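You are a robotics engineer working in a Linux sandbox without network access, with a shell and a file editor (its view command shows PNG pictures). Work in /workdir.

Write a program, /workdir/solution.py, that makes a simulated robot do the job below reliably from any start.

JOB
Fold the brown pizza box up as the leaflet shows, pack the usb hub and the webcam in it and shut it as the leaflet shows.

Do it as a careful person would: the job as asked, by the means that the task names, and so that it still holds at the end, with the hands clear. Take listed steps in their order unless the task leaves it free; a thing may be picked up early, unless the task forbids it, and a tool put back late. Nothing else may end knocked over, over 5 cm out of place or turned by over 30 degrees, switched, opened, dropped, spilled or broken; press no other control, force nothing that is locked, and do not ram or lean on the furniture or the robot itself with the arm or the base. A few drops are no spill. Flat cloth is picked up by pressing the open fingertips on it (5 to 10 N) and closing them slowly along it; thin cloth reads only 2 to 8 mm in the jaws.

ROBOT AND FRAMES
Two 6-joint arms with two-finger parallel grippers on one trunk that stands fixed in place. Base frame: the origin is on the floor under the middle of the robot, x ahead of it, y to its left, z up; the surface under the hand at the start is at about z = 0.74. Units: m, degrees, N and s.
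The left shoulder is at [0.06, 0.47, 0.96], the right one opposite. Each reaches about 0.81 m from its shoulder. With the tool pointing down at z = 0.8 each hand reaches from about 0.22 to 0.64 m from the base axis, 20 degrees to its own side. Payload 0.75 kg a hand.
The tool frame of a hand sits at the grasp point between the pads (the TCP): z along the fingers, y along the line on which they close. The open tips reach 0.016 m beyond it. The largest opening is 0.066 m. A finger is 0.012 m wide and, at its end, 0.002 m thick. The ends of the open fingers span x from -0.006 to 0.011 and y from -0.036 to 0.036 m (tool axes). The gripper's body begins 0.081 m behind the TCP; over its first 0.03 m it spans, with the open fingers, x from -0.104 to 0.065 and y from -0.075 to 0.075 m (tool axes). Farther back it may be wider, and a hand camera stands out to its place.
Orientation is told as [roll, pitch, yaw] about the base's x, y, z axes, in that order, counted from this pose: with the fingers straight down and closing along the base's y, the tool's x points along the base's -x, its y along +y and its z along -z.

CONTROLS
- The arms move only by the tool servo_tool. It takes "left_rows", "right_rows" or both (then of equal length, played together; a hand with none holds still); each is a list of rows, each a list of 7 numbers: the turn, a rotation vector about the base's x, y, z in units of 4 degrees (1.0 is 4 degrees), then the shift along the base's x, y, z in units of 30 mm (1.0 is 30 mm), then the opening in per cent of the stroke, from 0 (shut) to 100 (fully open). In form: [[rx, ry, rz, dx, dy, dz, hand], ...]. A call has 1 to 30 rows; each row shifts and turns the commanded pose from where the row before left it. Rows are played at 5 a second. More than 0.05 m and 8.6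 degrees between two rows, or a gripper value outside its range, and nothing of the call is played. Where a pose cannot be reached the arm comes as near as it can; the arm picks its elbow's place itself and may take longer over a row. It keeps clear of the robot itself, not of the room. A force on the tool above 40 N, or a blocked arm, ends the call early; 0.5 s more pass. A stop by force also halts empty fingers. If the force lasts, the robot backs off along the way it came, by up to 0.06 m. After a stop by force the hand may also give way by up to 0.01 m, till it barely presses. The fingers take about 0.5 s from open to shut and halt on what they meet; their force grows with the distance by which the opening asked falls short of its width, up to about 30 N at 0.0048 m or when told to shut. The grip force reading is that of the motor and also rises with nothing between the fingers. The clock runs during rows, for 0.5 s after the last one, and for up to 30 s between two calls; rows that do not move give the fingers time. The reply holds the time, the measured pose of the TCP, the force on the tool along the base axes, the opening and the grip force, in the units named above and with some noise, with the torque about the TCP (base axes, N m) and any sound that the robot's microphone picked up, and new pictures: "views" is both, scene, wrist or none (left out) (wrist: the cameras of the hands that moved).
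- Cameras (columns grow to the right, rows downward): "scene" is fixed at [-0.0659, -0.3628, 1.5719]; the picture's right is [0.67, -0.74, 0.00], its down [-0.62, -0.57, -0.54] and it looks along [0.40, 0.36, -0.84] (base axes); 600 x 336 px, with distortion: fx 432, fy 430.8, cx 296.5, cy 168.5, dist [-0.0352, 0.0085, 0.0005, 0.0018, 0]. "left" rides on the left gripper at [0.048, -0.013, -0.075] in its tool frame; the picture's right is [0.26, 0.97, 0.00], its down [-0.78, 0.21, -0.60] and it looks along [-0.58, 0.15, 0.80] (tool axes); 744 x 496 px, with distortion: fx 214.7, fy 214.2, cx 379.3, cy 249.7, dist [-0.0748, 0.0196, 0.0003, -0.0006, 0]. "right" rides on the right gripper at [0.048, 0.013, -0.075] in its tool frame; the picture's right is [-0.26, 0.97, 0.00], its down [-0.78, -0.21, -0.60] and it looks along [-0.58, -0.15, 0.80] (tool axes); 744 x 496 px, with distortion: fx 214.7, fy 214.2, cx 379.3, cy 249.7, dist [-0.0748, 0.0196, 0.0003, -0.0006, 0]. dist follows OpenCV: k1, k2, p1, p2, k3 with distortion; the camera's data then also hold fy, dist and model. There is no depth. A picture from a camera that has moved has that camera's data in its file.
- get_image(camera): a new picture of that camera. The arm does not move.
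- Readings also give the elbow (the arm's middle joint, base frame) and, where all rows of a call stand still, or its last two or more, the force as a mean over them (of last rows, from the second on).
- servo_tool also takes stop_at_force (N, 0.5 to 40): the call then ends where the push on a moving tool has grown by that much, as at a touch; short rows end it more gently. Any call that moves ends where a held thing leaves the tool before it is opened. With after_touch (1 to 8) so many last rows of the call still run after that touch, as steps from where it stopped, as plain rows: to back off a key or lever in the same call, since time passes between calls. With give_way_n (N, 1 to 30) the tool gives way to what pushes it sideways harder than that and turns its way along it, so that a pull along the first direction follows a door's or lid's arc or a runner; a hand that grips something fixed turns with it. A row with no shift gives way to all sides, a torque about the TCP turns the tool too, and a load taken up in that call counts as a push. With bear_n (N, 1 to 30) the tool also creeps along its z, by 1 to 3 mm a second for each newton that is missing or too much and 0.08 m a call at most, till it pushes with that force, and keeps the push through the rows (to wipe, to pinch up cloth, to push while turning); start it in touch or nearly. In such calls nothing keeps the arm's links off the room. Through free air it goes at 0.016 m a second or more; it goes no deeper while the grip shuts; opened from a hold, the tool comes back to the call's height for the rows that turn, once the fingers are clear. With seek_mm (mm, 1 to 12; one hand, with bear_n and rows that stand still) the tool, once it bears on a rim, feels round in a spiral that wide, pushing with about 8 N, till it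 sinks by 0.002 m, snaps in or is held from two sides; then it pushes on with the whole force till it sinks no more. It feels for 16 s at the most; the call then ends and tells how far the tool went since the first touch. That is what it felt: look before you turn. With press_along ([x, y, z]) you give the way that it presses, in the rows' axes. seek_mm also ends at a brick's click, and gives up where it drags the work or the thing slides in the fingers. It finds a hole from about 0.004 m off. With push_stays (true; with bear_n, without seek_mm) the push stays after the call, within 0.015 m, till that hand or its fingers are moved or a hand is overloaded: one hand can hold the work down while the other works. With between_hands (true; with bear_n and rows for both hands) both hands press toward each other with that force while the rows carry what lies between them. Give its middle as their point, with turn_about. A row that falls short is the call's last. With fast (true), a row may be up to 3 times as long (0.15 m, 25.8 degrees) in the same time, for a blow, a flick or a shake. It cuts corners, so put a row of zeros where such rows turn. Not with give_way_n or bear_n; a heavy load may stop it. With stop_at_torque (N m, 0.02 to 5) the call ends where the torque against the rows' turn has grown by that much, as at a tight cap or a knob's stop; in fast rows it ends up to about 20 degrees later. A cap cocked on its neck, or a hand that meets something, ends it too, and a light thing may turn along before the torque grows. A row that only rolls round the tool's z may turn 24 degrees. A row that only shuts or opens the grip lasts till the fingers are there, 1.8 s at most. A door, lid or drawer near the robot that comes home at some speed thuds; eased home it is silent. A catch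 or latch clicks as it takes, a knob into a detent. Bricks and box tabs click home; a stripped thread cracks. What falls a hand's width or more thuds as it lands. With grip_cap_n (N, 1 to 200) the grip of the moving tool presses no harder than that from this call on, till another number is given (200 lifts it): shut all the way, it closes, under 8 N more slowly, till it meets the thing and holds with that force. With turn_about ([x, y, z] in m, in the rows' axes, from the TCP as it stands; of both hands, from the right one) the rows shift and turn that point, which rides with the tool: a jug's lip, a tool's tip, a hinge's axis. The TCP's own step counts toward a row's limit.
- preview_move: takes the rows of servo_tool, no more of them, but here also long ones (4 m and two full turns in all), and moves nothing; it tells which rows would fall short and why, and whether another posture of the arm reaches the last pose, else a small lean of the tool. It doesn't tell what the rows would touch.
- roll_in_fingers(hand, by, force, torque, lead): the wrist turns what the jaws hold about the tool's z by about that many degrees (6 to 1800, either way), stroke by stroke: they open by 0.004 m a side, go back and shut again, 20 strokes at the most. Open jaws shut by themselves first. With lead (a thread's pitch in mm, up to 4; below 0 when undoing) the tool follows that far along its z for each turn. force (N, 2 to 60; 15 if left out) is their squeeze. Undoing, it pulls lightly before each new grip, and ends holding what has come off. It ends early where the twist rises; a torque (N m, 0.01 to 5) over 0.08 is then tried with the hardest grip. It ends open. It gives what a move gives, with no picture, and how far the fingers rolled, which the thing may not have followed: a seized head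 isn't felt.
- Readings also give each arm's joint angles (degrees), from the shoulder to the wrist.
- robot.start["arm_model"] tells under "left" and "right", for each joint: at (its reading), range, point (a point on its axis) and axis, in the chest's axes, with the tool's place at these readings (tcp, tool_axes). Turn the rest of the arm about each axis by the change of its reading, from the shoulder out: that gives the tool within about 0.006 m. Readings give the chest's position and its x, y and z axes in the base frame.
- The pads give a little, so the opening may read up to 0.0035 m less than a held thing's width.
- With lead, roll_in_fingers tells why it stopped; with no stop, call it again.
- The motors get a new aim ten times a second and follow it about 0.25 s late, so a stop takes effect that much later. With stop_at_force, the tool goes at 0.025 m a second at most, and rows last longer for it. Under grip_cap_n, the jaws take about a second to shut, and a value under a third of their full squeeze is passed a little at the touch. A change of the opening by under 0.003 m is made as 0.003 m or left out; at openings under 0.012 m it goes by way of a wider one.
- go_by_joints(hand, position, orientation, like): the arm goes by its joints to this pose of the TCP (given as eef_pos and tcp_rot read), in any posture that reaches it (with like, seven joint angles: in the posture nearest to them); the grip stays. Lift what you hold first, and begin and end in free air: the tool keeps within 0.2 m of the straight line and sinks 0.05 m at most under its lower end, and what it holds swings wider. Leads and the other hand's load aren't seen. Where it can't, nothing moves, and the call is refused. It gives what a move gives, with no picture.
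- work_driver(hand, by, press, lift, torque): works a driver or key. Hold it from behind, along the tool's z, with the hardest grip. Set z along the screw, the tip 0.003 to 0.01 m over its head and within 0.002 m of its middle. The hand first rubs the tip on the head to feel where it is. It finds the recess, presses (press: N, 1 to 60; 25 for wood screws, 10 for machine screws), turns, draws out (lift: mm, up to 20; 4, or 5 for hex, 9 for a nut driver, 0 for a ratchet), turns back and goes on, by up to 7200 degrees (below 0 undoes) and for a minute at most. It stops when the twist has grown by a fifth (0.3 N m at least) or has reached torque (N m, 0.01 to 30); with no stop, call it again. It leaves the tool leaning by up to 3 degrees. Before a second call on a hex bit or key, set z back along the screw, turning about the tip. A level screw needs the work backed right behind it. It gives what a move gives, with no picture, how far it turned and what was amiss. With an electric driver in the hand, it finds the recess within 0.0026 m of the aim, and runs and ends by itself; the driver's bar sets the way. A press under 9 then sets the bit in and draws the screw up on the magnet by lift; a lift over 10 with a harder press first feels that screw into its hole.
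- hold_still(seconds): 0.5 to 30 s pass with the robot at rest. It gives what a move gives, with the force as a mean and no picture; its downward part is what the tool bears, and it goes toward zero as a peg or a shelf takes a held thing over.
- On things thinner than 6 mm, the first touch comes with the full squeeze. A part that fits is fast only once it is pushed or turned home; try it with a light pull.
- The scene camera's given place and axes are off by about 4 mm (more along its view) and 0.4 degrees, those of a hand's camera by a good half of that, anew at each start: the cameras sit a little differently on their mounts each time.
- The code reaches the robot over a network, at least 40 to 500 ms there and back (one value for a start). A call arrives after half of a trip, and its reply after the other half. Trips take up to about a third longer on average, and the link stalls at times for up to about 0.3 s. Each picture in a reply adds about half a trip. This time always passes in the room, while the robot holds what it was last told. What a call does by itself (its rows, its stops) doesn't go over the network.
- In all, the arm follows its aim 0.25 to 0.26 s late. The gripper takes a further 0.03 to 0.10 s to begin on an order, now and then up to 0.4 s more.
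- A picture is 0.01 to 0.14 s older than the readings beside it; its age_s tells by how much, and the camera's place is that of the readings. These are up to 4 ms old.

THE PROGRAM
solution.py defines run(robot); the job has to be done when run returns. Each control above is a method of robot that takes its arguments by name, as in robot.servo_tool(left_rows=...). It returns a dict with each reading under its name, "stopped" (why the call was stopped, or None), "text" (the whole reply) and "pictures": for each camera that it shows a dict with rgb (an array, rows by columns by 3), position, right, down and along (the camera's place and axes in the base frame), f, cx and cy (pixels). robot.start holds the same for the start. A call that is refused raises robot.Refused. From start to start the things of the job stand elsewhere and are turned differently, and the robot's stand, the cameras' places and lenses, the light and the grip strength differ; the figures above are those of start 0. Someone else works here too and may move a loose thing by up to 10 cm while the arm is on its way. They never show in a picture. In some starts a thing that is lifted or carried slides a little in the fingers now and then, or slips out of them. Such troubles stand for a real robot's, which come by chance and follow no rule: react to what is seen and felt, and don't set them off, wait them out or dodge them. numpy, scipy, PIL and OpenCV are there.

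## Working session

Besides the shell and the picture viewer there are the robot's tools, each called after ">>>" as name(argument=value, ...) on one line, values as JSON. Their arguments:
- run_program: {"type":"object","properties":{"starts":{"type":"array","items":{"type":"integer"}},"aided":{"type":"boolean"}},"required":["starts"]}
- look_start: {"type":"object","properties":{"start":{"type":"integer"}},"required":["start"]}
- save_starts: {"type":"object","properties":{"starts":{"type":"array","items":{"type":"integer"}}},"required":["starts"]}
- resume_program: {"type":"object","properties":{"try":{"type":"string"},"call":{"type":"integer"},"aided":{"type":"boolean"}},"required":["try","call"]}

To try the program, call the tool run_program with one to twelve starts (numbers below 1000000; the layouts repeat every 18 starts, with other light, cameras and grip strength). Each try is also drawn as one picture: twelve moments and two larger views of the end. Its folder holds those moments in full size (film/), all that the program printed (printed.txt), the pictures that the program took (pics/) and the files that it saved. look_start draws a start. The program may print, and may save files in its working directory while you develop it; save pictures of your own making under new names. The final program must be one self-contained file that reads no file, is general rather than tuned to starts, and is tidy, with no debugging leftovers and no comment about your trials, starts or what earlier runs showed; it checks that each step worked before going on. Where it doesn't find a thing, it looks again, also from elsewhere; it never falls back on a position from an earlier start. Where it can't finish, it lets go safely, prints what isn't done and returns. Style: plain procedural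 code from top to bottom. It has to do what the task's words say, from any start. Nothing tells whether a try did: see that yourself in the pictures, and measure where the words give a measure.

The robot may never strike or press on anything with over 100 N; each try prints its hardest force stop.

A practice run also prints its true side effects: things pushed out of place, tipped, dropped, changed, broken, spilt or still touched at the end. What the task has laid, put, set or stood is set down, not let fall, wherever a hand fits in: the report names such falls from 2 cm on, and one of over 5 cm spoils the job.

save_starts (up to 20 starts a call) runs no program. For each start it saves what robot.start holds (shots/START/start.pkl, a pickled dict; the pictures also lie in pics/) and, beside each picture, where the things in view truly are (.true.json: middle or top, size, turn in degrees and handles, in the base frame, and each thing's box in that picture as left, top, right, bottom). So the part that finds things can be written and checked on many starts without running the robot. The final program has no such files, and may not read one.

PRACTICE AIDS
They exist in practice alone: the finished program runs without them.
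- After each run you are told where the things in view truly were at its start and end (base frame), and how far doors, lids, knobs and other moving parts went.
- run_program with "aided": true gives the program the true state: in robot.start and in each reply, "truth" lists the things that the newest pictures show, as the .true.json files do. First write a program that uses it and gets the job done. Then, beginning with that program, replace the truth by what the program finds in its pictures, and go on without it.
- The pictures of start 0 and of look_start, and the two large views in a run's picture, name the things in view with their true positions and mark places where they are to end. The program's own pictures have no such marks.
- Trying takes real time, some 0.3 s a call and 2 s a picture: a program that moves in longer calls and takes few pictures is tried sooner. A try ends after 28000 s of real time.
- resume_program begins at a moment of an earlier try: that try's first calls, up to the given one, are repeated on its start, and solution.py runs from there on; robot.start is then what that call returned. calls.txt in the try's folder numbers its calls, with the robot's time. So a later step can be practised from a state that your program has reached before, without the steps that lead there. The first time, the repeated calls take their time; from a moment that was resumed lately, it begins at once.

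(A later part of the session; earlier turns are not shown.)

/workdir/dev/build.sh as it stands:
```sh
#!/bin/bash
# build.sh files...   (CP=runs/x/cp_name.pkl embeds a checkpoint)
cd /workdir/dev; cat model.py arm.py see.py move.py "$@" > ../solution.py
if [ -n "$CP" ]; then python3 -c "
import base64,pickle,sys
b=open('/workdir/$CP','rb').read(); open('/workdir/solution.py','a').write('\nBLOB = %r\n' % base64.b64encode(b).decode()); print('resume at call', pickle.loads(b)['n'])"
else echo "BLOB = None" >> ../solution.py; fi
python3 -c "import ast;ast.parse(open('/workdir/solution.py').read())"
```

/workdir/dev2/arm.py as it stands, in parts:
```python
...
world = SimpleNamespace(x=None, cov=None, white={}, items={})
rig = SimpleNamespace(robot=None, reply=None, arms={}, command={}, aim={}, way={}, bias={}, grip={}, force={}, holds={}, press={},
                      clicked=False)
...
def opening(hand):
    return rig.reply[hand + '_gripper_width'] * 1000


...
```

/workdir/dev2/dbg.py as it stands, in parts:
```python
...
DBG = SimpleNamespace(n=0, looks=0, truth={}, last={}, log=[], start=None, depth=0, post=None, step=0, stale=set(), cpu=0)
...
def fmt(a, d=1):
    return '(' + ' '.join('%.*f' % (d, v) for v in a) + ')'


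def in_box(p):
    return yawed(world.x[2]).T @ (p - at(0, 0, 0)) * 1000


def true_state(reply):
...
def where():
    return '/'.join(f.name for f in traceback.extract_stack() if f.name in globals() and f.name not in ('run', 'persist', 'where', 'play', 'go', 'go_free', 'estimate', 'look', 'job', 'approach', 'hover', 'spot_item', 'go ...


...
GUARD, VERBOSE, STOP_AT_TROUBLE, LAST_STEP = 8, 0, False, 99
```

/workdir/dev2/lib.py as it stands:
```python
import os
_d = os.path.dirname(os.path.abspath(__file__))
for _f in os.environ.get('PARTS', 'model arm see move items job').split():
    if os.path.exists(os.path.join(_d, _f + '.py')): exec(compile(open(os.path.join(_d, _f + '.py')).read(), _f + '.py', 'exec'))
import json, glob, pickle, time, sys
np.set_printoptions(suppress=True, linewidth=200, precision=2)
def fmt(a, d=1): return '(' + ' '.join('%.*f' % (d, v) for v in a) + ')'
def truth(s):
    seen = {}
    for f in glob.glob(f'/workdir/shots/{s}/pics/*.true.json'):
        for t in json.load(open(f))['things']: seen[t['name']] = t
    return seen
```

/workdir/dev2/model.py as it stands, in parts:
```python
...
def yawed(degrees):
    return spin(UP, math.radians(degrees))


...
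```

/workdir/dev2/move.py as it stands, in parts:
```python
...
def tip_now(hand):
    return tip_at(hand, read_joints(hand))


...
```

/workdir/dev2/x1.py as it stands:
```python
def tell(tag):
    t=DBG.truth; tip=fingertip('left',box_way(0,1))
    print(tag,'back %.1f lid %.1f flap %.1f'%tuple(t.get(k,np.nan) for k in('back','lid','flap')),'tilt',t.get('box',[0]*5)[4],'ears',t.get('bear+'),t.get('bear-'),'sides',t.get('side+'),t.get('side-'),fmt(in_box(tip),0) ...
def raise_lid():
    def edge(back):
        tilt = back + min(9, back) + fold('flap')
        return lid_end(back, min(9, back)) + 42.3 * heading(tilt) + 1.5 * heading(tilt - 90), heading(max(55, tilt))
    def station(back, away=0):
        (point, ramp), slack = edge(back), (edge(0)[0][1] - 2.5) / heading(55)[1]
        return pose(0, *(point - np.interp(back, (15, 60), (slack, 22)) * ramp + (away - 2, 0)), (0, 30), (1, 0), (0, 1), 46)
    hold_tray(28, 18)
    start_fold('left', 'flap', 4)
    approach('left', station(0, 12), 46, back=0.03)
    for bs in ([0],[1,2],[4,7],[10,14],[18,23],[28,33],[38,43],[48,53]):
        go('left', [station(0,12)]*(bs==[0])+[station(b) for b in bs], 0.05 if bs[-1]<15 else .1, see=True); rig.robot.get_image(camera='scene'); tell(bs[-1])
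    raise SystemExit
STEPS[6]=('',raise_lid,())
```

```bash
cd /workdir/dev2; sed -n 620,720p job.py; cat items.py
```

```text
            return
        go_free('left', [dict(back=0.08)])
        look_at_lid(back=55, lid=50, flap=45)
    raise Trouble('the lid does not stay shut')


# ---------------------------------------------------------------- the job


def connect(robot):
    rig.robot, rig.reply = robot, robot.start
    world.x, world.cov = np.zeros(len(SPREAD)), np.diag(SPREAD ** 2)
    for hand in HANDS:
        rig.arms[hand] = read_chain(robot.start, hand)
        rig.command[hand], rig.grip[hand], rig.bias[hand], rig.holds[hand] = read_pose(hand), opening(hand), np.zeros(6), None
        resync(hand)
    for name in ERRORS:
        world.white[name] = table_colour(robot.start['pictures'][name])
    for view in views_of(*HANDS):
        seat_camera(view)


def survey():
    """Finds the blank, and lets each hand learn its own errors from it."""
    for attempt in range(3):
        world.x[:2] = 0.35, 0.1
        share, spot = find_box(views_of(*ERRORS), range(-180, 180, 3))
        if share > 0.5:
            break
        hover('left', (0.32, 0.42 - 0.12 * attempt, 1.0), (1, 0, 0))
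        hover('right', LOOKOUTS[attempt], (1, 0, 0))
    else:
        raise Trouble('the blank is not to be seen')
    doubt(BOX, (0.02, 0.02, 4), spot)
    estimate(views_of('scene'))
    hover('right', LOOKOUTS[0], (1, 0, 0))
    hover('left', (np.clip(world.x[0] + 0.02, 0.3, 0.45), max(world.x[1] + 0.1, 0.17), 0.95), (1, 0, 0), see=True)
    for hand in HANDS:
        estimate(views_of(hand), searched=True)
    look(*ERRORS)


def try_move(hand, station, **options):
    try:
        go_free(hand, [station], 0.06, **options)
    except Trouble:
        resync(hand)


def back_off():
    """Sets down what a hand carries, opens the hands and lifts them clear."""
    for hand in HANDS:
        resync(hand)
        if rig.grip[hand] == 0 and opening(hand) > 12:
            try_move(hand, dict(shift=UP * min(0, TABLE + 0.007 - tip_now(hand)[0][2])), stop_at_force=15)
        try_move(hand, dict(grip=min(STROKE, opening(hand) + 14), rows=4), grip_cap_n=200)
        try_move(hand, dict(back=0.04))
        try_move(hand, dict(shift=UP * np.clip(0.93 - tip_now(hand)[0][2], 0, 0.12)))


STEPS = [('find the blank', survey, ()), ('make room to fold', make_room, ()),
         ('raise the side walls', raise_sides, ('side+', 'side-')), ('tuck the front ears in', tuck_front_ears, ('fear+', 'fear-')),
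         ('fold the front wall', fold_front, ('front', 'top', 'inner')), ('tuck the back ears in', tuck_back_ears, ('bear+', 'bear-')),
         ('raise the lid', raise_lid, ('back', 'lid')), ('pack the usb hub and the webcam', pack, ()),
         ('fold the wings and the flap', fold_wings_and_flap, ('back', 'lid', 'wing+', 'wing-', 'flap')),
         ('shut the lid', shut_lid, ('back', 'lid', 'flap'))]


def persist(step, hinges):
    """Does a step; after trouble the hands back off, the box is measured anew, and the step is taken up again."""
    for tries_left in (2, 1, 0):
        try:
            return step()
        except Trouble:
            back_off()
            if not tries_left:
                raise
        if step is not survey:
            hover('right', LOOKOUTS[0], (1, 0, 0))
            hover('left', (0.38, 0.26, 1.03), (1, 0, 0), see=True)
            loosen([slot(hinge) for hinge in hinges], 30)
            look(*ERRORS, **{hinge: fold(hinge) for hinge in hinges})


def run(robot):
    connect(robot)
    for index, (_, step, hinges) in enumerate(STEPS):
        try:
            persist(step, hinges)
        except Trouble as reason:
            print('Stopped, because %s. Not done: %s.' % (reason, '; '.join(name for name, _, _ in STEPS[index:])))
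            return
    park('left')
    print('The box is folded, packed and shut.')


# ---------------------------------------------------------------- the things to pack

# Length, width and height in m, and the X of each one's place in the box.
ITEMS = {'usb hub': ((0.090, 0.034, 0.017), 27), 'webcam': ((0.074, 0.030, 0.019), -27)}
LOOKOUTS = [(0.36, -0.14, 0.98), (0.49, -0.17, 0.97), (0.30, -0.2, 0.97), (0.38, -0.28, 1.0), (0.33, -0.02, 0.97)]


def shade(view):
    """How light each pixel is, as a share of the brightest surfaces in its picture."""
    return view['light'] / np.percentile(view['light'], 92)


def likeness(view, name, strict):
    """How much each pixel has this item's colour (+1) or not (-1): teal for the hub, dark grey for the webcam."""
    red, green, blue = np.moveaxis(view['balanced'], -1, 0)
    teal = (np.minimum(green, blue) - red) / (view['light'] + 15)
    if name == 'usb hub':
        like = np.minimum((teal - 0.11 - 0.2 * strict) / 0.07, (blue / (green + 1) - 0.75) / 0.1)
    else:
        like = np.minimum((0.58 - 0.3 * strict - shade(view)) / 0.08, (0.18 - np.maximum(teal, view['tint'] / (view['light'] + 8))) / 0.07)
    return cv2.morphologyEx(np.clip(like, -1, 1).astype(np.float32), cv2.MORPH_CLOSE, np.ones((5, 5))) * view['open']


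def footprint(name, spot, margin=0.0):
    """Points that cover an item at this x, y and yaw."""
    length, width, _ = ITEMS[name][0]
    grid = np.array(np.meshgrid(np.linspace(-1, 1, 11) * (length / 2 + margin), np.linspace(-1, 1, 5) * (width / 2 + margin)))
    return grid.reshape(2, -1).T @ yawed(spot[2])[:2, :2].T + spot[:2]


def in_box_frame(points):
    return (points - world.x[:2]) @ yawed(world.x[2])[:2, :2] * 1000


def floor_under(spot):
    return TABLE + CARD * (np.abs(in_box_frame(np.array(spot[:2]))).max() < 80)


def outline_item(view, like, name, spot):
    """Refines an item's x, y and yaw till its outline holds the most of what looks like it."""
    cam, (length, width, height) = true_camera(view), ITEMS[name][0]
    corners = np.array(block(-length / 2, length / 2, -width / 2, width / 2, 0.001, height - 0.001))

    def misfit(change):
        uv = project(cam, corners @ yawed(spot[2] + change[2]).T + (*(spot[:2] + change[:2] / 1000), floor_under(spot)))
        mask = np.zeros(like.shape, np.uint8)
        cv2.fillConvexPoly(mask, cv2.convexHull(np.round(uv * 16).astype(np.int32)), 255, cv2.LINE_AA, 4)
        return -float(np.vdot(mask, like))
    best = minimize(misfit, np.zeros(3), method='Nelder-Mead', options=dict(initial_simplex=np.r_[np.zeros((1, 3)), 4 * np.eye(3)], maxfev=90))
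    return spot + best.x * (0.001, 0.001, 1)


def on_top(view, image, name, spot):
    """An image's values on the top of an item, and how far each of them is from its middle."""
    points = footprint(name, spot, -0.005)
    uv = project(true_camera(view), np.c_[points, np.full(len(points), floor_under(spot) + ITEMS[name][0][2])])
    return sample(image, uv), np.linalg.norm(points - spot[:2], axis=1)


def has_ring(view, spot):
    """Whether a dark thing at this spot is lighter in its middle, as the webcam is round its lens."""
    light, distance = on_top(view, view['light'], 'webcam', spot)
    return np.percentile(light[distance < 0.016], 80) > 1.15 * np.median(light[distance >= 0.016]) + 6


def patches(view, like, name, bridge):
    """The patches with an item's colour that have about its size, with gaps bridged: how badly each fits, and its x, y and yaw."""
    step, (length, width, height) = 0.002, ITEMS[name][0]
    flat = (table_map(view, like, TABLE + 0.6 * height, step) > 0.2).astype(np.uint8)
    flat = cv2.morphologyEx(cv2.morphologyEx(flat, cv2.MORPH_CLOSE, np.ones((bridge, bridge))), cv2.MORPH_OPEN, np.ones((3, 3)))
    for patch in cv2.findContours(flat, cv2.RETR_LIST, cv2.CHAIN_APPROX_NONE)[0]:
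        corners = cv2.boxPoints(cv2.minAreaRect(patch))[:, ::-1] * step - (0, 0.5)
        short, long = sorted(np.diff(corners[:3], axis=0), key=np.linalg.norm)
        size = np.array([np.linalg.norm(long) / length, np.linalg.norm(short) / width])
        x, y = corners.mean(0)
        filled = cv2.contourArea(patch) * step ** 2 / max(size.prod() * length * width, 1e-9)
        if 0.8 < size[0] < 1.4 and 0.7 < size[1] < 1.8 and filled > 0.65 and 0.16 < x < 0.72 and abs(y) < 0.42:
            yield np.abs(size - 1.05).sum() - 2 * filled, np.array([x, y, math.degrees(math.atan2(long[1], long[0]))])


def spot_item(view, name, near=None):
    """Where a picture shows an item, as x, y and yaw, or None. Where it is expected, a glare may hide a good part of it."""
    maps = [likeness(view, name, strict) for strict in (0, 0.5, 1)]
    found = [(misfit + bridge, spot, like) for like in maps for bridge in (5, 15) for misfit, spot in patches(view, like, name, bridge)]
    for _, spot, like in sorted(found, key=lambda patch: patch[0]) + [(0, near, maps[0])] * (near is not None):
        spot = outline_item(view, like, name, spot)
        if np.mean(on_top(view, like, name, spot)[0] > 0) > 0.5 and (name == 'usb hub' or has_ring(view, spot)):
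            return spot
    return None


def find_item(name):
    """Looks for an item with the right hand's camera from one place after another, and with the scene camera."""
    for lookout in LOOKOUTS:
        hover('right', lookout, (1, 0, 0), see=True)
        for camera in ('right', 'scene'):
            spot = spot_item(views_of(camera)[0], name)
            if spot is not None:
                world.items[name] = spot
                return
    raise Trouble('the %s is not to be seen' % name)


def clears_platform(tip, R):
    points = tip + (np.concatenate(hand_parts(STROKE)) - TIP) @ R.T
    return np.max(points[:, ::2] - PLATFORM, axis=1).min() > 0.012


def grasp_at(spot, hold):
    """The station for an item at a spot; hold is the hand's lean along it and across it, and a turn by 0 or 180 degrees."""
    lean, slant, flip = hold
    R = yawed(spot[2] + flip) @ axes_of((*np.tan(np.radians([lean, slant])), -1), (1, 0, 0))
    return dict(tip=np.array([*spot[:2], floor_under(spot) + 0.004 + 0.016 * abs(math.tan(math.radians(slant)))]), axes=R)


def can_grasp(spot, hold):
    station = grasp_at(spot, hold)
    postures = [posture_for('right', station['tip'] + lift * UP, station['axes']) for lift in (0, 0.08)]
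    return clears_platform(station['tip'], station['axes']) and all(q is not None and q[2] > 0.45 and abs(q[5]) < 2.9 for q in postures)


def choose_hold(spot, goal):
    """The most upright hold that works for taking an item and for setting it down, with the mount away from the shoulder if it can be."""
    outward = heading(spot[2]) @ (spot[:2] - rig.arms['right'].points[1, :2]) > 0
    for slant, lean, flip in itertools.product((0, 7, -7, 14, -14, 20, -20), (10, 22), (0, 180) if outward else (180, 0)):
        if can_grasp(spot, (lean, slant, flip)) and can_grasp(goal, (lean, slant, 0)):
            return lean, slant, flip
    raise Trouble('an item lies out of reach')


def pick(name, goal):
    """Takes an item with the right hand, looking again on the way down. Gives the hold, or None if it missed."""
    width, steady = ITEMS[name][0][1] * 1000, 0
    for _ in range(8):
        spot = world.items[name]
        hold = choose_hold(spot, goal)
        station = grasp_at(spot, hold)
        above = UP * (0.035 if steady else 0.085)
        rise = UP * max(0, TABLE + above[2] - aimed_tip('right')[0][2])
        go_free('right', [dict(shift=rise), dict(station, shift=above, swing=True, grip=width + 24)], see=True)
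        seen = spot_item(views_of('right')[0], name, spot)
        if seen is None:
            go_free('right', [dict(shift=0.05 * UP)])
            find_item(name)
        else:
            world.items[name] = seen
        steady = (steady + 1) * (seen is not None and np.linalg.norm(seen[:2] - spot[:2]) < (0.006 if steady else 0.02))
        if steady == 2:
            station = grasp_at((*seen[:2], spot[2] + (seen[2] - spot[2] + 90) % 180 - 90), hold)
            go('right', [dict(station, shift=0.022 * UP), station, dict(rows=1)], 0.05)
            go('right', [dict(grip=0), dict(rows=3)], grip_cap_n=15)
            return hold if 12 < opening('right') < width + 5 else None
    raise Trouble('the %s does not stay in its place' % name)


def let_go():
    go_free('right', [dict(grip=max(opening('right') + 12, 30), rows=3), dict(shift=0.03 * UP, speed=0.06), dict(shift=0.055 * UP)],
            grip_cap_n=200, see=True)


def bring(name, goal, there):
    """Carries an item to a spot and sets it down, till a look shows that it is there; goal is a function of the estimate."""
    for _ in range(5):
        if there(world.items[name]):
            return
        hold = pick(name, goal())
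        if hold is not None:
            station = grasp_at(goal(), (*hold[:2], 0))
            height = 0.07 if floor_under(goal()) > TABLE else 0.035
            go_free('right', [dict(shift=0.015 * UP, speed=0.05), dict(shift=(height - 0.015) * UP), dict(station, shift=height * UP, swing=True)], see=True)
            if opening('right') > 12:
                look('right')
                go_free('right', [dict(grasp_at(goal(), (*hold[:2], 0)), shift=0.022 * UP)], 0.08)
            if opening('right') > 12:
                go('right', [grasp_at(goal(), (*hold[:2], 0)), dict(rows=1)], 0.04)
        let_go()
        seen = spot_item(look('right')[0], name, world.items[name] if hold is None else goal())
        if seen is None:
            find_item(name)
        else:
            world.items[name] = seen
    if not there(world.items[name]):
        raise Trouble('the %s could not be moved' % name)


def in_the_way(name, spot):
    """Whether an item lies where the blank will be slid, or where the right hand works before it."""
    points, via = footprint(name, spot, 0.012), turning_spot(SPOTS['side+'])
    for x, y, yaw in [*np.linspace(world.x[BOX], via, 5), *np.linspace(via, SPOTS['side+'], 4), SPOTS['side-'], SPOTS['front']]:
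        local = (points - (x, y)) @ yawed(yaw)[:2, :2]
        if np.any(label_at(*local.T) >= 0):
            return True
    return bool(np.any((np.abs(local[:, 0] - 0.01) < 0.03) & (local[:, 1] > -0.23)))


def free_spot(name):
    """The roomiest spot near by on the bare table where an item is not in the way."""
    bare = 0
    for lookout in LOOKOUTS[:3]:
        hover('right', lookout, (1, 0, 0), see=True)
        view = views_of('right')[0]
        bare = np.maximum(bare, table_map(view, ((shade(view) > 0.6) & (np.ptp(view['balanced'], axis=2) < 0.15 * view['light'])) * view['open']))
    bare = cv2.medianBlur((bare > 0.5).astype(np.uint8), 3)

    def cells(points):
        return np.round((points + (0, 0.5)) / 0.004).astype(np.int32)
    cv2.fillConvexPoly(bare, cv2.convexHull(cells(footprint(name, world.items[name], 0.016))[:, ::-1].copy()), 1)
    room = cv2.distanceTransform(bare, cv2.DIST_L2, 5) * 0.004
    spots = [np.array([x, y, 0]) for x in np.arange(0.28, 0.53, 0.01) for y in np.arange(-0.27, -0.11, 0.01)]
    choices = [(min(room[tuple(cells(footprint(name, s)).T)].min(), 0.035) + 0.05 * s[1], k) for k, s in enumerate(spots)
               if not in_the_way(name, s + (0, 0.008, 0))]
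    if not choices or max(choices)[0] < 0:
        raise Trouble('there is no room for the %s' % name)
    return spots[max(choices)[1]]


def make_room():
    for name in ITEMS:
        find_item(name)
    for name in sorted(ITEMS, key=lambda name: world.items[name][1]):
        if in_the_way(name, world.items[name]):
            goal = free_spot(name)
            bring(name, lambda: goal, lambda spot: not in_the_way(name, spot))


def packed(name, spot):
    """Whether an item lies in the box, clear of the wings, the flap and the other item's place."""
    x, y = in_box_frame(footprint(name, spot)).T
    x = x * np.sign(ITEMS[name][1])
    return x.min() > -2 and x.max() < 66 and y.min() > -63 and y.max() < 70


def pack():
    park('left')
    for name, (_, x) in ITEMS.items():
        find_item(name)
        bring(name, lambda: np.array([*at(x, -3, 0)[:2], world.x[2] + 90]), lambda spot: packed(name, spot))
```

```bash
cd /workdir/dev2; cat dbg.py build.sh; cat /tmp/x1.py; cat /tmp/r8.py; ls /workdir/runs | tail -30
```

```text
# ================================================================ development only
import pickle, zlib, base64, traceback, time, sys
DBG = SimpleNamespace(n=0, looks=0, truth={}, last={}, log=[], start=None, depth=0, post=None, step=0, stale=set(), cpu=0)
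PARTS = {'front wall': 'front', 'wall top': 'top', 'inner wall': 'inner', 'back wall': 'back', 'lid': 'lid', 'lid flap': 'flap',
         'right side': 'side+', 'left side': 'side-', 'right front ear': 'fear+', 'left front ear': 'fear-',
         'right back ear': 'bear+', 'left back ear': 'bear-', 'right lid wing': 'wing+', 'left lid wing': 'wing-'}


def fmt(a, d=1):
    return '(' + ' '.join('%.*f' % (d, v) for v in a) + ')'


def in_box(p):
    return yawed(world.x[2]).T @ (p - at(0, 0, 0)) * 1000


def true_state(reply):
    out, t = {}, reply.get('truth') or []
    for thing in (t['things'] if isinstance(t, dict) else t):
        n = thing['name'][16:]
        if thing['name'].startswith('brown pizza box') and n in PARTS: out[PARTS[n]] = thing['now']
        if thing['name'] in ITEMS: out[thing['name']] = (*thing['centre'], thing['yaw'], thing.get('tilt', 0))
        if thing['name'] == 'brown pizza box': out['box'] = (*thing['centre'], thing['yaw'], thing['tilt'])
    return out


def where():
    return '/'.join(f.name for f in traceback.extract_stack() if f.name in globals() and f.name not in ('run', 'persist', 'where', 'play', 'go', 'go_free', 'estimate', 'look', 'job', 'approach', 'hover', 'spot_item', 'go_both', 'main'))[-46:]


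class Counted:
    def __init__(self, robot):
        self.robot, self.start, self.Refused = robot, robot.start, robot.Refused
        DBG.truth = true_state(robot.start)

    def __getattr__(self, name):
        def call(**kw):
            try:
                r = getattr(self.robot, name)(**kw)
            except self.Refused as e:
                print('!! refused', str(e)[:200]); raise
            DBG.n += 1
            if name != 'get_image': DBG.truth = {}
            if r.get('pictures'): DBG.truth = dict(DBG.truth, **true_state(r))
            if name != 'get_image':
                DBG.log.append(dict(kind='move', call=DBG.n, where=where(), reply={k: v for k, v in r.items() if k not in ('pictures', 'truth')}, x=world.x.copy(),
                                    hands={h: dict(aim=rig.aim[h], force=rig.force[h], grip=rig.grip[h]) for h in HANDS if h + '_rows' in kw}))
                if r.get('stopped') and 'left the tool' not in r['stopped']: pass
                for l in r['text'].split('\n'):
                    if 'heard' in l and ('thud' in l or VERBOSE): print('   #%d' % DBG.n, l[:100])
            return r
        return call


def slim(views):
    return [dict({k: w for k, w in v.items() if k not in ('rgb', 'balanced', 'tint', 'light', 'open', 'card', 'q', 'mount')}, crc=zlib.crc32(np.ascontiguousarray(v['rgb']).tobytes())) for v in views]


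def readings():
    return {k: v for k, v in rig.reply.items() if k not in ('pictures', 'truth', 'text')}


_estimate, _look, _spot_item, _back_off, _persist = estimate, look, spot_item, back_off, persist


def estimate(views, moved=None, searched=False, **expected):
    before, t0 = (world.x.copy(), world.cov.copy()), time.process_time()
    result = _estimate(views, moved, searched, **expected)
    DBG.looks += 1; DBG.cpu += time.process_time() - t0
    DBG.log.append(dict(kind='look', call=DBG.n, n=DBG.looks, where=where(), before=before, x=world.x.copy(), truth=DBG.truth, views=slim(views), reply=readings(),
                        args=dict(moved=moved, searched=searched, **expected), result=result))
    if result[0] <= LOST and result[1] >= 25 or searched and DBG.step: print(' ? #%d L%d %s %s share %.2f/%d%s' % (DBG.n, DBG.looks, where()[-16:], ''.join(v['name'][0] for v in views), *result, ' searched' * searched))
    return result


def look(*cameras, moved=None, **expected):
    views = _look(*cameras, moved=moved, **expected)
    t, notes = DBG.truth, []
    for h in HINGES:
        if h in t and h in expected and abs(t[h] - fold(h)) > (5 if h != 'top' else 9) or h in t and abs(t[h] - fold(h)) > 12:
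            if abs(DBG.last.get(h, 0) - (t[h] - fold(h))) > 8 and not ('ear' in h and t[h] < 0): notes.append('%s %.0f T%.0f%s' % (h, fold(h), t[h], '' if h in expected else '~'))
            DBG.last[h] = t[h] - fold(h)
            if GUARD and abs(t[h] - fold(h)) > GUARD: doubt(slot(h), 1.5, t[h])
        elif h in t: DBG.last[h] = 0
    if 'box' in t and (np.hypot(*(world.x[:2] - t['box'][:2])) > 0.018 or abs(world.x[2] - t['box'][3]) > 3 or t['box'][4] > 2):
        notes.append('box %s TRUE %s' % (fmt(world.x[:3] * (1000, 1000, 1), 0), fmt(np.array(t['box']) * (1000, 1000, 1000, 1, 1), 0)))
        if GUARD and np.hypot(*(world.x[:2] - t['box'][:2])) > 0.02: doubt(BOX, (0.003, 0.003, 1), (*t['box'][:2], t['box'][3]))
    if notes: print(' ! #%d L%d %s %s' % (DBG.n, DBG.looks, where().split('/')[-1], '; '.join(notes)))
    if VERBOSE and expected: print('   #%d L%d %s %s' % (DBG.n, DBG.looks, where()[-20:], ' '.join('%s %.0f/%.0f' % (h, fold(h), t.get(h, np.nan)) for h in expected)))
    return views


def spot_item(view, name, near=None):
    spot, t = _spot_item(view, name, near), DBG.truth.get(name)
    DBG.log.append(dict(kind='item', call=DBG.n, where=where(), name=name, x=world.x.copy(), truth=DBG.truth, views=slim([view]), reply=readings(), spot=spot, near=near))
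    if t and spot is not None and (np.hypot(*(spot[:2] - t[:2])) > 0.02 or abs((spot[2] - t[3] + 90) % 180 - 90) > 6 or t[4] > 3) or VERBOSE > 1:
        print(' ! #%d %s %s %s TRUE %s' % (DBG.n, name, view['name'], None if spot is None else fmt(spot * (1000, 1000, 1), 0), t and fmt(np.array(t) * (1000, 1000, 1000, 1, 1), 0)))
    return spot


def back_off():
    print('!! #%d TROUBLE' % DBG.n, str(sys.exc_info()[1])[:100], '@', '/'.join(f.name for f in traceback.extract_tb(sys.exc_info()[2]))[-70:])
    if STOP_AT_TROUBLE: raise SystemExit
    _back_off()


def checkpoint(name):
    state = dict(dbg={k: getattr(DBG, k) for k in ('n', 'looks', 'start', 'step')}, world=vars(world),
                 rig={k: v for k, v in vars(rig).items() if k not in ('robot', 'reply', 'arms')}, reply=readings())
    pickle.dump(state, open('cp_%s.pkl' % name, 'wb'))


def persist(step, hinges):
    DBG.step = [s[1] for s in STEPS].index(step)
    checkpoint(DBG.step); n, k = DBG.n, len(DBG.log)
    if DBG.step > LAST_STEP: raise SystemExit
    _persist(step, hinges)
    seen = {}
    for e in DBG.log[k:]:
        if e['kind'] == 'look': seen.update(e['truth'])
    pries = sum(1 for e in DBG.log[k:] if e['kind'] == 'look' and e['where'].endswith('start_fold') and not e['args']['searched'])
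    print('%d %s #%d-%d %s%s' % (DBG.step, step.__name__[:9], n, DBG.n, ' '.join('%s %.0f/%.0f' % (h, fold(h), seen.get(h, np.nan)) for h in hinges), ' pries %d' % pries if pries else ''))


job = run


def run(robot):
    try:
        if BLOB:
            state = pickle.loads(base64.b64decode(BLOB))
            vars(DBG).update(state['dbg']); vars(world).update(state['world']); vars(rig).update(state['rig'])
            rig.arms = {h: read_chain(DBG.start, h) for h in HANDS}
            rig.robot, rig.reply = Counted(robot), dict(state['reply'], **{k: v for k, v in robot.start.items() if k != 'pictures'})
            for _, step, hinges in STEPS[DBG.step:]: persist(step, hinges)
        else:
            DBG.start = {k: robot.start[k] for k in ('arm_model', 'chest position', 'chest axes')}
            job(Counted(robot))
    except SystemExit:
        pass
    except Exception:
        print(traceback.format_exc()[-900:])
    print('cpu %.0f of %.0f' % (DBG.cpu, time.process_time()))
    pickle.dump(dict(start=DBG.start, log=DBG.log, white=world.white), open('log.pkl', 'wb'))


GUARD, VERBOSE, STOP_AT_TROUBLE, LAST_STEP = 8, 0, False, 99
#!/bin/bash
# build.sh ['python settings'] ; CP=runs/x/cp_N.pkl embeds a checkpoint ; FINAL=1 leaves dbg out
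cd /workdir/dev2; cat model.py arm.py see.py move.py items.py job.py > ../solution.py
if [ -z "$FINAL" ]; then cat dbg.py >> ../solution.py; echo "$1" >> ../solution.py
if [ -n "$CP" ]; then python3 -c "
import base64,pickle,glob
b=open(glob.glob('/workdir/$CP')[0],'rb').read(); open('/workdir/solution.py','a').write('\nBLOB = %r\n' % base64.b64encode(b).decode()); print('resume at call', pickle.loads(b)['dbg']['n'])"
else echo "BLOB = None" >> ../solution.py; fi; fi
python3 -c "import ast;ast.parse(open('/workdir/solution.py').read())"
GUARD=0; STOP_AT_TROUBLE=False
_go_both=go_both
def go_both(*a, **o):
    _go_both(*a, **o); t={}
    for c in ('scene','right'):
        r=rig.robot.robot.get_image(camera=c); t.update(true_state(r))
    print('#%d'%DBG.n, ' '.join('%s %.1f'%(h,t[h]) for h in ('back','lid','flap') if h in t), 'l',fmt(in_box(tip_now('left')[0])[1:],0), fmt(rig.reply['left_contact_force'][1:],0), 'r',fmt(in_box(tip_now('right')[0])[1:],0))
import sys; sys.path.insert(0,'/workdir/dev2')
from rl import *
import glob,os
for d in sorted(sum([glob.glob('/workdir/runs/%s_start*'%n) for n in sys.argv[1:]],[])):
    name=os.path.basename(d); R=Run(name); seen={}; o=''; k=0; n=0
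    for e in R.log:
        if e['kind']=='look':
            seen.update(e['truth']); lastcam=e['views'][0]['name'][0]
            if e['where'].endswith('seat_tabs') and k:
                t=e['truth']; o+=' ->%.0f,%.0f'%(t.get('top',np.nan),t.get('inner',np.nan)); k=0
                if n>=2: break
        elif e['kind']=='move' and 'right' in e['hands']:
            rig.reply=e['reply']; world.x=e['x']; B=yawed(world.x[2]).T
            if e['where'].endswith('roll_front'):
                if k==0: n+=1; o+=' | %s s%.0f,%.0f e%.0f,%.0f f%.0f,%.0f,%.0f'%(lastcam,*[seen.get(h,np.nan) for h in ('side+','side-','fear+','fear-','front','top','inner')])
                k+=1
                if k>=2: o+=' '+fmt((B@(tip_now('right')[0]-tip_at('right',e['hands']['right']['aim'])[0])*1000)[1:],0)
            elif e['where'].endswith('seat_tabs') and k:
                k+=1
                if k==5: o+=' w%.1f%s'%(opening('right'),fmt((B@(tip_now('right')[0]-at(0,0,0))*1000)[1:],0))
                if 'click' in e['reply']['text']: o+=' click@%d'%(k-5)
    if o: print(name[9:],o)
073_start30
073_start34
073_start37
073_start46
073_start51
073_start53
074_start36
074_start39
074_start41
074_start42
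074_start43
074_start53
075_start54
075_start56
075_start58
075_start62
075_start63
075_start65
075_start67
075_start68
076_start68
077_start68
078_start72
078_start73
078_start75
078_start77
078_start78
078_start79
078_start82
078_start86
```

```bash
cd /workdir/dev2; python3 /tmp/r8.py 073 074 075 078; cat rl.py; ls /workdir/runs/078_start77 /workdir/runs/078_start77/film; cat /workdir/runs/078_start77/printed.txt
```

```text
30  | r s83,87 e88,87 f42,1,9 (-6 -10) (-4 -7) (1 -1) w17.2(-74 15) click@2
34  | r s87,85 e85,88 f43,1,6 (-7 -8) (-4 -6) (1 -2) w8.1(-77 14) click@5
37  | r s84,84 e88,89 f43,1,9 (-6 -7) (-4 -4) (1 1) w16.2(-74 17) click@4
46  | r s84,85 e86,88 f43,1,7 (-7 -8) (-5 -5) (-0 0) w8.2(-77 16) click@2
51  | r s85,84 e88,88 f44,1,6 (-7 -6) (-4 -6) (-0 -0) w16.8(-75 16) click@3
53  | s s84,87 e88,86 f28,1,12 (-66 46) (-5 -6) (-2 -2) (-3 -1) (8 7) (7 6) (-1 -2) (0 3)
39  | l s86,87 e86,89 f42,1,6 (-8 -7) (-4 -3) (1 2) w13.8(-75 18) click@2 ->80,99
41  | l s87,86 e87,87 f40,1,11 (-8 -13) (-6 -8) (-0 3) w1.9(-78 18) ->1,11 | l s86,86 e87,87 f47,1,11 (-5 -9) (-4 -5) (2 -1) w8.3(-76 16) click@2 ->80,99
42  | r s86,86 e87,88 f42,1,7 (-8 -9) (-5 -6) (1 -0) w8.2(-76 15) click@2 ->81,98
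43  | r s85,88 e87,88 f42,5,6 (-5 -7) (-2 -5) (1 1) w8.2(-78 16) click@4 ->80,99
53  | r s85,83 e87,90 f43,2,9 (-6 -8) (-4 -6) (2 -1) w8.3(-76 16) click@2 ->80,99
54  | r s85,87 e89,88 f44,3,4 (-6 -10) (-2 -9) (3 -4) w8.6(-77 12) ->80,99
56  | l s84,85 e88,87 f42,1,7 (-8 -9) (-4 -9) (3 -2) w8.3(-75 14) click@4 ->80,99
58  | r s86,84 e86,89 f43,1,9 (-6 -7) (-4 -4) (1 1) w11.9(-74 16) click@4 ->80,99
62  | r s83,87 e89,87 f44,1,9 (-9 -9) (-5 -8) (2 -3) w8.3(-76 12) click@2 ->80,99
63  | r s86,85 e86,88 f42,1,8 (-5 -10) (-4 -6) (2 -1) w8.1(-76 15) click@2 ->80,99
65  | l s86,85 e87,88 f40,1,8 (-5 -10) (-2 -8) (2 -4) w8.3(-77 13) click@5 ->80,99
67  | l s86,86 e87,88 f40,1,6 (-7 -10) (-4 -7) (2 -1) w8.2(-76 14) click@4 ->80,99
68  | r s86,85 e89,89 f44,1,10 (-8 -7) (-4 -6) (2 -2) w8.5(-77 14) ->79,100
72  | l s84,88 e88,88 f40,1,8 (-6 -9) (-4 -6) (3 -0) w8.2(-75 15) click@2 ->80,99
73  | l s86,84 e87,89 f40,1,9 (-8 -11) (-8 -8) (-1 2) w1.8(-78 18) ->1,9 | l s86,84 e88,89 f47,1,9 (-7 -7) (-6 -7) (1 -0) w8.0(-78 13) ->35,71
77  | r s88,83 e87,90 f44,1,7 (-7 -6) (-4 -5) (-1 0) w8.1(-77 14) ->33,70 | l s89,88 e87,89 f51,33,69 (-5 -14) (-6 -9) (0 -1) w41.7(-77 12) (-10 0) (-8 -14) (-8 -11) (-3 -3) (-5 0) (-8 -13) (-9 -11) (-5 -3) ->20,54
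78  | r s85,85 e87,89 f43,1,8 (-6 -8) (-3 -5) (1 0) w14.6(-75 16) click@2 ->80,99
79  | r s88,86 e87,89 f42,3,7 (-9 -14) (-8 -8) (-2 3) w2.0(-79 19) ->1,6 | l s88,86 e87,89 f47,1,6 (-5 -8) (-2 -4) (1 -0) w16.0(-74 16) click@3 ->80,99
82  | r s86,88 e86,88 f43,1,8 (-7 -9) (-4 -6) (2 -0) w8.4(-75 16) click@3 ->80,99
86  | l s84,87 e86,88 f41,1,7 (-8 -8) (-5 -5) (1 2) w18.2(-72 17) click@3 ->80,99
"""run-log access: from rl import *; R=Run('066_start3'); R.views(entry) restores the state and gives the views"""
import sys; sys.path.insert(0,'/workdir/dev2')
import lib; from lib import *
import zlib
from PIL import Image
class Run:
    def __init__(s,name):
        s.dir=sorted(glob.glob(f'/workdir/runs/{name}*'))[0]; d=pickle.load(open(s.dir+'/log.pkl','rb')); s.log=d['log']; s.d=d; s.crc=None; s.use()
    def use(s):
        rig.arms={h:read_chain(s.d['start'],h) for h in HANDS}; world.white=s.d['white']
    def file(s,v):
        if s.crc is None:
            c=s.dir+'/crc.pkl'
            if not os.path.exists(c): pickle.dump({zlib.crc32(np.ascontiguousarray(np.array(Image.open(f).convert('RGB'))).tobytes()):f for f in glob.glob(s.dir+'/pics/*.png')},open(c,'wb'))
            s.crc=pickle.load(open(c,'rb'))
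        return s.crc[v['crc']]
    def views(s,e):
        s.use(); rig.reply=e['reply']
        world.x,world.cov=(e['before'][0].copy(),e['before'][1].copy()) if 'before' in e else (e['x'].copy(),np.diag(SPREAD**2))
        return [prepare(v['name'],dict(v,rgb=np.array(Image.open(s.file(v)).convert('RGB')))) for v in e['views']]
    def look(s,n): return next(e for e in s.log if e['kind']=='look' and e['n']==n)
    def moves(s,a,b):
        s.use()
        for e in s.log:
            if not a<=e['call']<=b: continue
            if e['kind']=='move':
                rig.reply=e['reply']; world.x=e['x']; o='#%d %s %.0f'%(e['call'],e['where'][-20:],e['reply']['clock'])
                for h,v in e['hands'].items():
                    t,R=tip_now(h); ta,Ra=tip_at(h,v['aim']); B=yawed(world.x[2]).T
                    o+=' %s tip%s off%s rot%s F%s/%s w%.1f'%(h[0],fmt(B@(t-at(0,0,0))*1000,0),fmt(B@(t-ta)*1000,0),fmt(np.degrees(B@rotvec(R@Ra.T)),1),fmt(B@e['reply'][h+'_contact_force'],0),fmt(B@v['force'],0),opening(h))
                print(o,*[l[:40] for l in e['reply']['text'].split('\n') if 'heard' in l],(e['reply']['stopped'] or '')[:60])
            elif e['kind']=='look':
                t=e['truth']; print('   L%d %s %.2f/%d box%s%s'%(e['n'],''.join(v['name'][0] for v in e['views']),*e['result'],fmt(e['x'][:3]*(1000,1000,1),0),fmt(np.array(t['box'])[[0,1,3,4]]*(1000,1000,1,1),0) if 'box' in t else ''),
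                    ' '.join('%s %.0f/%.0f'%(h,e['x'][slot(h)],t.get(h,np.nan)) for h in HINGES if h in e['args'] or abs(t.get(h,np.nan)-e['x'][slot(h)])>5))
            else:
                t=e['truth'].get(e['name']); print('   item',e['name'],e['views'][0]['name'],None if e['spot'] is None else fmt(e['spot']*(1000,1000,1),0),t and fmt(np.array(t)*(1000,1000,1000,1,1),0),s.file(e['views'][0])[-13:])
def draw(view,colour=(0,255,0)):
    im=np.ascontiguousarray(view['rgb'][...,::-1]).copy(); im=np.clip(im*(190/world.white[view['name']][::-1]),0,255).astype(np.uint8)
    im[view['open']<.5]=im[view['open']<.5]//2+np.array([40,0,0],np.uint8)
    e=match_edges(true_camera(view),frames_now(),3)
    for uv,k,s in zip(e.uv,e.kind,e.sure): cv2.circle(im,tuple(int(round(a)) for a in uv),2 if k==0 else 1,(0,255,0) if s>.5 else (0,0,255),-1)
    return im
def show(ims,cols=2,w=640):
    ims=[cv2.resize(i,(w,w*2//3),interpolation=cv2.INTER_AREA) for i in ims]; ims+=[ims[0]*0]*(-len(ims)%cols)
    cv2.imwrite('/workdir/my/a.png',np.vstack([np.hstack(ims[i:i+cols]) for i in range(0,len(ims),cols)]))
if __name__=='__main__':
    R=Run(sys.argv[1])
    if sys.argv[2]=='L':
        ims=[]
        for n in sys.argv[3:]:
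            e=R.look(int(n)); vs=R.views(e); world.x=e['x']; ims+=[draw(v) for v in vs]
        show(ims)
    else: R.moves(int(sys.argv[2]),int(sys.argv[3]))
/workdir/runs/078_start77:
calls.txt
cp_0.pkl
cp_1.pkl
cp_2.pkl
cp_3.pkl
cp_4.pkl
crc.pkl
film
film.png
log.pkl
pics
printed.txt
solution.py

/workdir/runs/078_start77/film:
00_0s.png
01_40s.png
02_91s.png
03_155s.png
04_259s.png
05_404s.png
06_557s.png
07_663s.png
08_773s.png
09_886s.png
10_992s.png
11_1082s.png
 ? #3 L3 survey r share 0.35/67 searched
0 survey #0-4 
1 make_room #4-29 
2 raise_sid #29-90 side+ 88/88 side- 88/88 pries 3
3 tuck_fron #90-105 fear+ 87/87 fear- 89/90
 ! #135 L49 seat_tabs top 49 T33; inner 55 T70
!! #153 TROUBLE a move was cut short: stopped in row 2 (right hand): the force on the tool passed its limit at 40 N  @ persist/fold_front/seat_tabs/go_free/go/play
!! #183 TROUBLE a move was cut short: stopped in row 2 (right hand): the force on the tool passed its limit at 40 N  @ persist/fold_front/seat_tabs/go_free/go/play
 ! #216 L59 seat_tabs inner 32 T54
 ! #237 L60 seat_tabs inner 48 T54
 ! #300 L63 seat_tabs inner 45 T54
 ! #365 L67 seat_tabs inner 45 T54
!! #387 TROUBLE the front wall does not lock @ persist/fold_front
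Stopped, because the front wall does not lock. Not done: fold the front wall; tuck the back ears in; raise the lid; pack the usb hub and the webcam; fold the wings and the flap; shut the lid.
cpu 176 of 203
```

```bash
cd /workdir/dev2; python3 rl.py 078_start77 118 136; echo; python3 rl.py 075_start65 105 160 | grep -E "seat_tabs|roll_front"; echo;  python3 rl.py 078_start73 130 190 | grep -E "seat_tabs|roll_front" | sed -n 12,32p
```

```text
#118 uck_front_ears/slide 369 l tip(-16 64 6) off(-0 0 2) rot(0.6 -0.2 -0.1) F(3 -4 13)/(0 0 -16) w53.8 
#119 old_front/roll_front 371 r tip(-1 -189 107) off(3 4 1) rot(0.0 -0.4 0.2) F(7 5 -4)/(0 0 0) w0.0 
#120 old_front/roll_front 377 r tip(-4 -68 35) off(-0 -7 -6) rot(-0.4 0.3 -0.2) F(-2 -5 4)/(0 0 -4) w57.7 
#121 old_front/roll_front 379 r tip(-6 -68 22) off(-2 -4 -5) rot(-0.5 0.0 0.0) F(-6 -8 3)/(0 0 -3) w43.4 
#122 old_front/roll_front 381 r tip(-8 -73 15) off(-4 -1 0) rot(0.3 0.0 0.6) F(5 10 -1)/(0 0 -1) w26.3 
#123 fold_front/seat_tabs 383 r tip(-8 -77 14) off(-4 1 3) rot(0.4 -0.5 0.6) F(7 14 1)/(0 0 0) w8.1 
#124 fold_front/seat_tabs 384 r tip(-6 -82 11) off(-2 -4 0) rot(-0.2 -0.5 0.7) F(-1 13 -0)/(-0 -10 0) w10.4 
#125 fold_front/seat_tabs 386 r tip(-5 -83 10) off(-1 -5 -1) rot(-0.2 -0.5 0.7) F(1 17 7)/(-0 -10 -10) w11.2 
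#126 fold_front/seat_tabs 388 r tip(-6 -82 12) off(-2 -4 1) rot(-0.2 -0.3 0.6) F(-1 -1 -6)/(0 0 5) w8.1 
#127 fold_front/seat_tabs 390 r tip(1 -85 12) off(5 -7 1) rot(-0.3 -0.6 0.1) F(-2 12 1)/(-0 -12 0) w10.1 
#128 fold_front/seat_tabs 392 r tip(-0 -89 3) off(4 -11 -8) rot(-1.1 -0.2 0.0) F(-5 6 11)/(-0 -12 -14) w11.2 
#129 fold_front/seat_tabs 394 r tip(-1 -89 4) off(3 -11 -7) rot(-0.9 0.0 0.0) F(5 6 -8)/(0 0 5) w8.1 
#130 fold_front/seat_tabs 396 r tip(6 -90 7) off(10 -12 -4) rot(-0.7 -0.4 -0.4) F(-0 15 -1)/(0 -14 0) w10.4 
#131 fold_front/seat_tabs 398 r tip(6 -93 2) off(10 -15 -9) rot(-1.2 -0.3 -0.7) F(4 21 15)/(0 -14 -17) w10.9 
#132 seat_tabs/leave_wall 401 r tip(-3 -83 84) off(1 -5 -7) rot(-0.7 0.1 0.5) F(1 1 -4)/(0 0 0) w32.8 
#133 fold_front/seat_tabs 402 r tip(-3 -130 106) off(0 3 2) rot(0.2 -0.0 -0.0) F(8 12 -1)/(0 0 0) w32.8 
   L49 lrs 0.89/342 box(365 76 -3)(360 82 -4 0) front 47/52 top 49/33 inner 55/70
#136 uck_front_ears/slide 418 l tip(-14 94 6) off(0 5 2) rot(0.3 -0.2 -0.3) F(1 -7 9)/(1 5 -13) w54.0 
   L50 l 0.84/75 box(374 95 -2)(369 103 -2 0) top 49/33 inner 55/69


#144 fold_front/seat_tabs 460 r tip(-6 -80 10) off(-2 -2 -1) rot(0.3 0.2 0.9) F(3 23 15)/(-0 -12 -14) w8.8 
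#145 fold_front/seat_tabs 462 r tip(-5 -81 10) off(-1 -3 -1) rot(0.0 0.4 0.9) F(-6 9 0)/(0 -14 0) w8.6 
#146 fold_front/seat_tabs 464 r tip(-5 -81 8) off(-1 -3 -3) rot(0.1 0.3 1.0) F(4 29 16)/(0 -14 -17) w8.8 
#147 seat_tabs/leave_wall 467 r tip(-4 -81 80) off(-0 -3 -11) rot(-0.6 1.1 1.3) F(1 1 -6)/(0 0 0) w32.8 
#148 fold_front/seat_tabs 469 r tip(-2 -129 104) off(2 2 4) rot(0.6 -0.5 -0.3) F(6 10 -3)/(0 0 0) w32.8 
#152 old_front/roll_front 485 r tip(-7 -157 97) off(-3 -0 3) rot(0.2 0.5 -0.1) F(7 7 -3)/(0 0 0) w65.8 
#153 old_front/roll_front 491 r tip(-6 -70 31) off(-2 -8 -10) rot(-1.2 0.5 -0.0) F(-6 -10 2)/(0 0 -4) w56.4 
#154 old_front/roll_front 493 r tip(-5 -71 20) off(-1 -7 -6) rot(-1.0 0.1 -0.1) F(-8 -14 5)/(0 0 -3) w44.4 
#155 old_front/roll_front 495 r tip(-5 -74 17) off(-1 -2 2) rot(-0.2 -0.3 0.0) F(5 10 6)/(0 0 -1) w42.5 
#156 fold_front/seat_tabs 497 r tip(-4 -76 17) off(-0 2 6) rot(0.5 -0.8 0.2) F(7 15 2)/(0 0 0) w42.5 
#157 fold_front/seat_tabs 499 r tip(-4 -76 17) off(-0 2 6) rot(0.9 -0.9 0.2) F(8 15 -2)/(0 0 5) w42.4 
#158 fold_front/seat_tabs 500 r tip(-4 -77 17) off(-0 1 6) rot(0.5 -0.9 0.6) F(-2 13 1)/(-0 -10 0) w42.4 
#159 fold_front/seat_tabs 502 r tip(-4 -78 17) off(0 0 6) rot(0.5 -0.9 0.7) F(-2 13 13)/(-0 -10 -10) w42.4 
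#160 fold_front/seat_tabs 504 r tip(-4 -75 21) off(0 3 10) rot(0.7 -0.9 0.7) F(-3 -2 0)/(0 0 5) w42.5 
#161 fold_front/seat_tabs 506 r tip(-2 -78 16) off(2 -0 5) rot(0.3 -1.0 1.2) F(3 20 6)/(-0 -12 0) w42.4 
#162 fold_front/seat_tabs 508 r tip(-2 -79 16) off(2 -1 5) rot(0.6 -1.2 1.3) F(5 23 21)/(-0 -12 -14) w42.4 
#163 fold_front/seat_tabs 510 r tip(-3 -76 24) off(2 2 13) rot(0.6 -1.0 1.2) F(-10 -15 -1)/(0 0 5) w42.5 
#164 fold_front/seat_tabs 512 r tip(-2 -81 16) off(2 -3 5) rot(-0.0 -0.9 1.8) F(-9 2 3)/(0 -14 0) w42.4 
#165 fold_front/seat_tabs 513 r tip(-2 -81 16) off(2 -3 5) rot(-0.0 -1.0 1.8) F(1 22 21)/(0 -14 -17) w42.4 
#166 seat_tabs/leave_wall 517 r tip(-4 -77 85) off(0 1 -6) rot(-0.7 -0.1 0.6) F(0 1 -0)/(0 0 0) w33.0 stopped in row 9 (right hand): the held thing left the tool;
#167 seat_tabs/leave_wall 518 l tip(-26 57 6) off(-7 -1 1) rot(0.2 -0.2 -1.9) F(3 -3 16)/(0 0 -18) w54.0 
```

```bash
cd /workdir/dev2; cat > /tmp/x2.py <<'EOF'
GUARD=0; STOP_AT_TROUBLE=True; LAST_STEP=4
_play=play
def play(paths, see=False, **o):
    _play(paths, see, **o); w=where()
    if ('roll_front' in w or 'seat_tabs' in w) and 'right' in paths and tip_now('right')[0][2]<0.80:
        t={}
        for c in ('scene','left','right'):
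            r=rig.robot.robot.get_image(camera=c); t.update(true_state(r))
        B=yawed(world.x[2]).T
        print('#%d'%DBG.n, w[-9:], ' '.join('%s %.1f'%(h[:1]+h[-1],t[h]) for h in ('front','top','inner','side+','side-','fear+','fear-') if h in t), 'r',fmt(in_box(tip_now('right')[0]),0), 'w%.1f'%opening('right'), fmt(B@rig.reply['right_contact_force'],0), 'box', fmt(np.array(t.get('box',[0]*5))[[0,1,3]]*(1000,1000,1),0), 'CLICK'*rig.clicked)
_seat=seat_tabs
def seat_tabs():
    _seat(); raise SystemExit
EOF
CP='runs/078_start77/cp_4.pkl' ./build.sh "$(cat /tmp/x2.py)"
```

```text
resume at call 105
```

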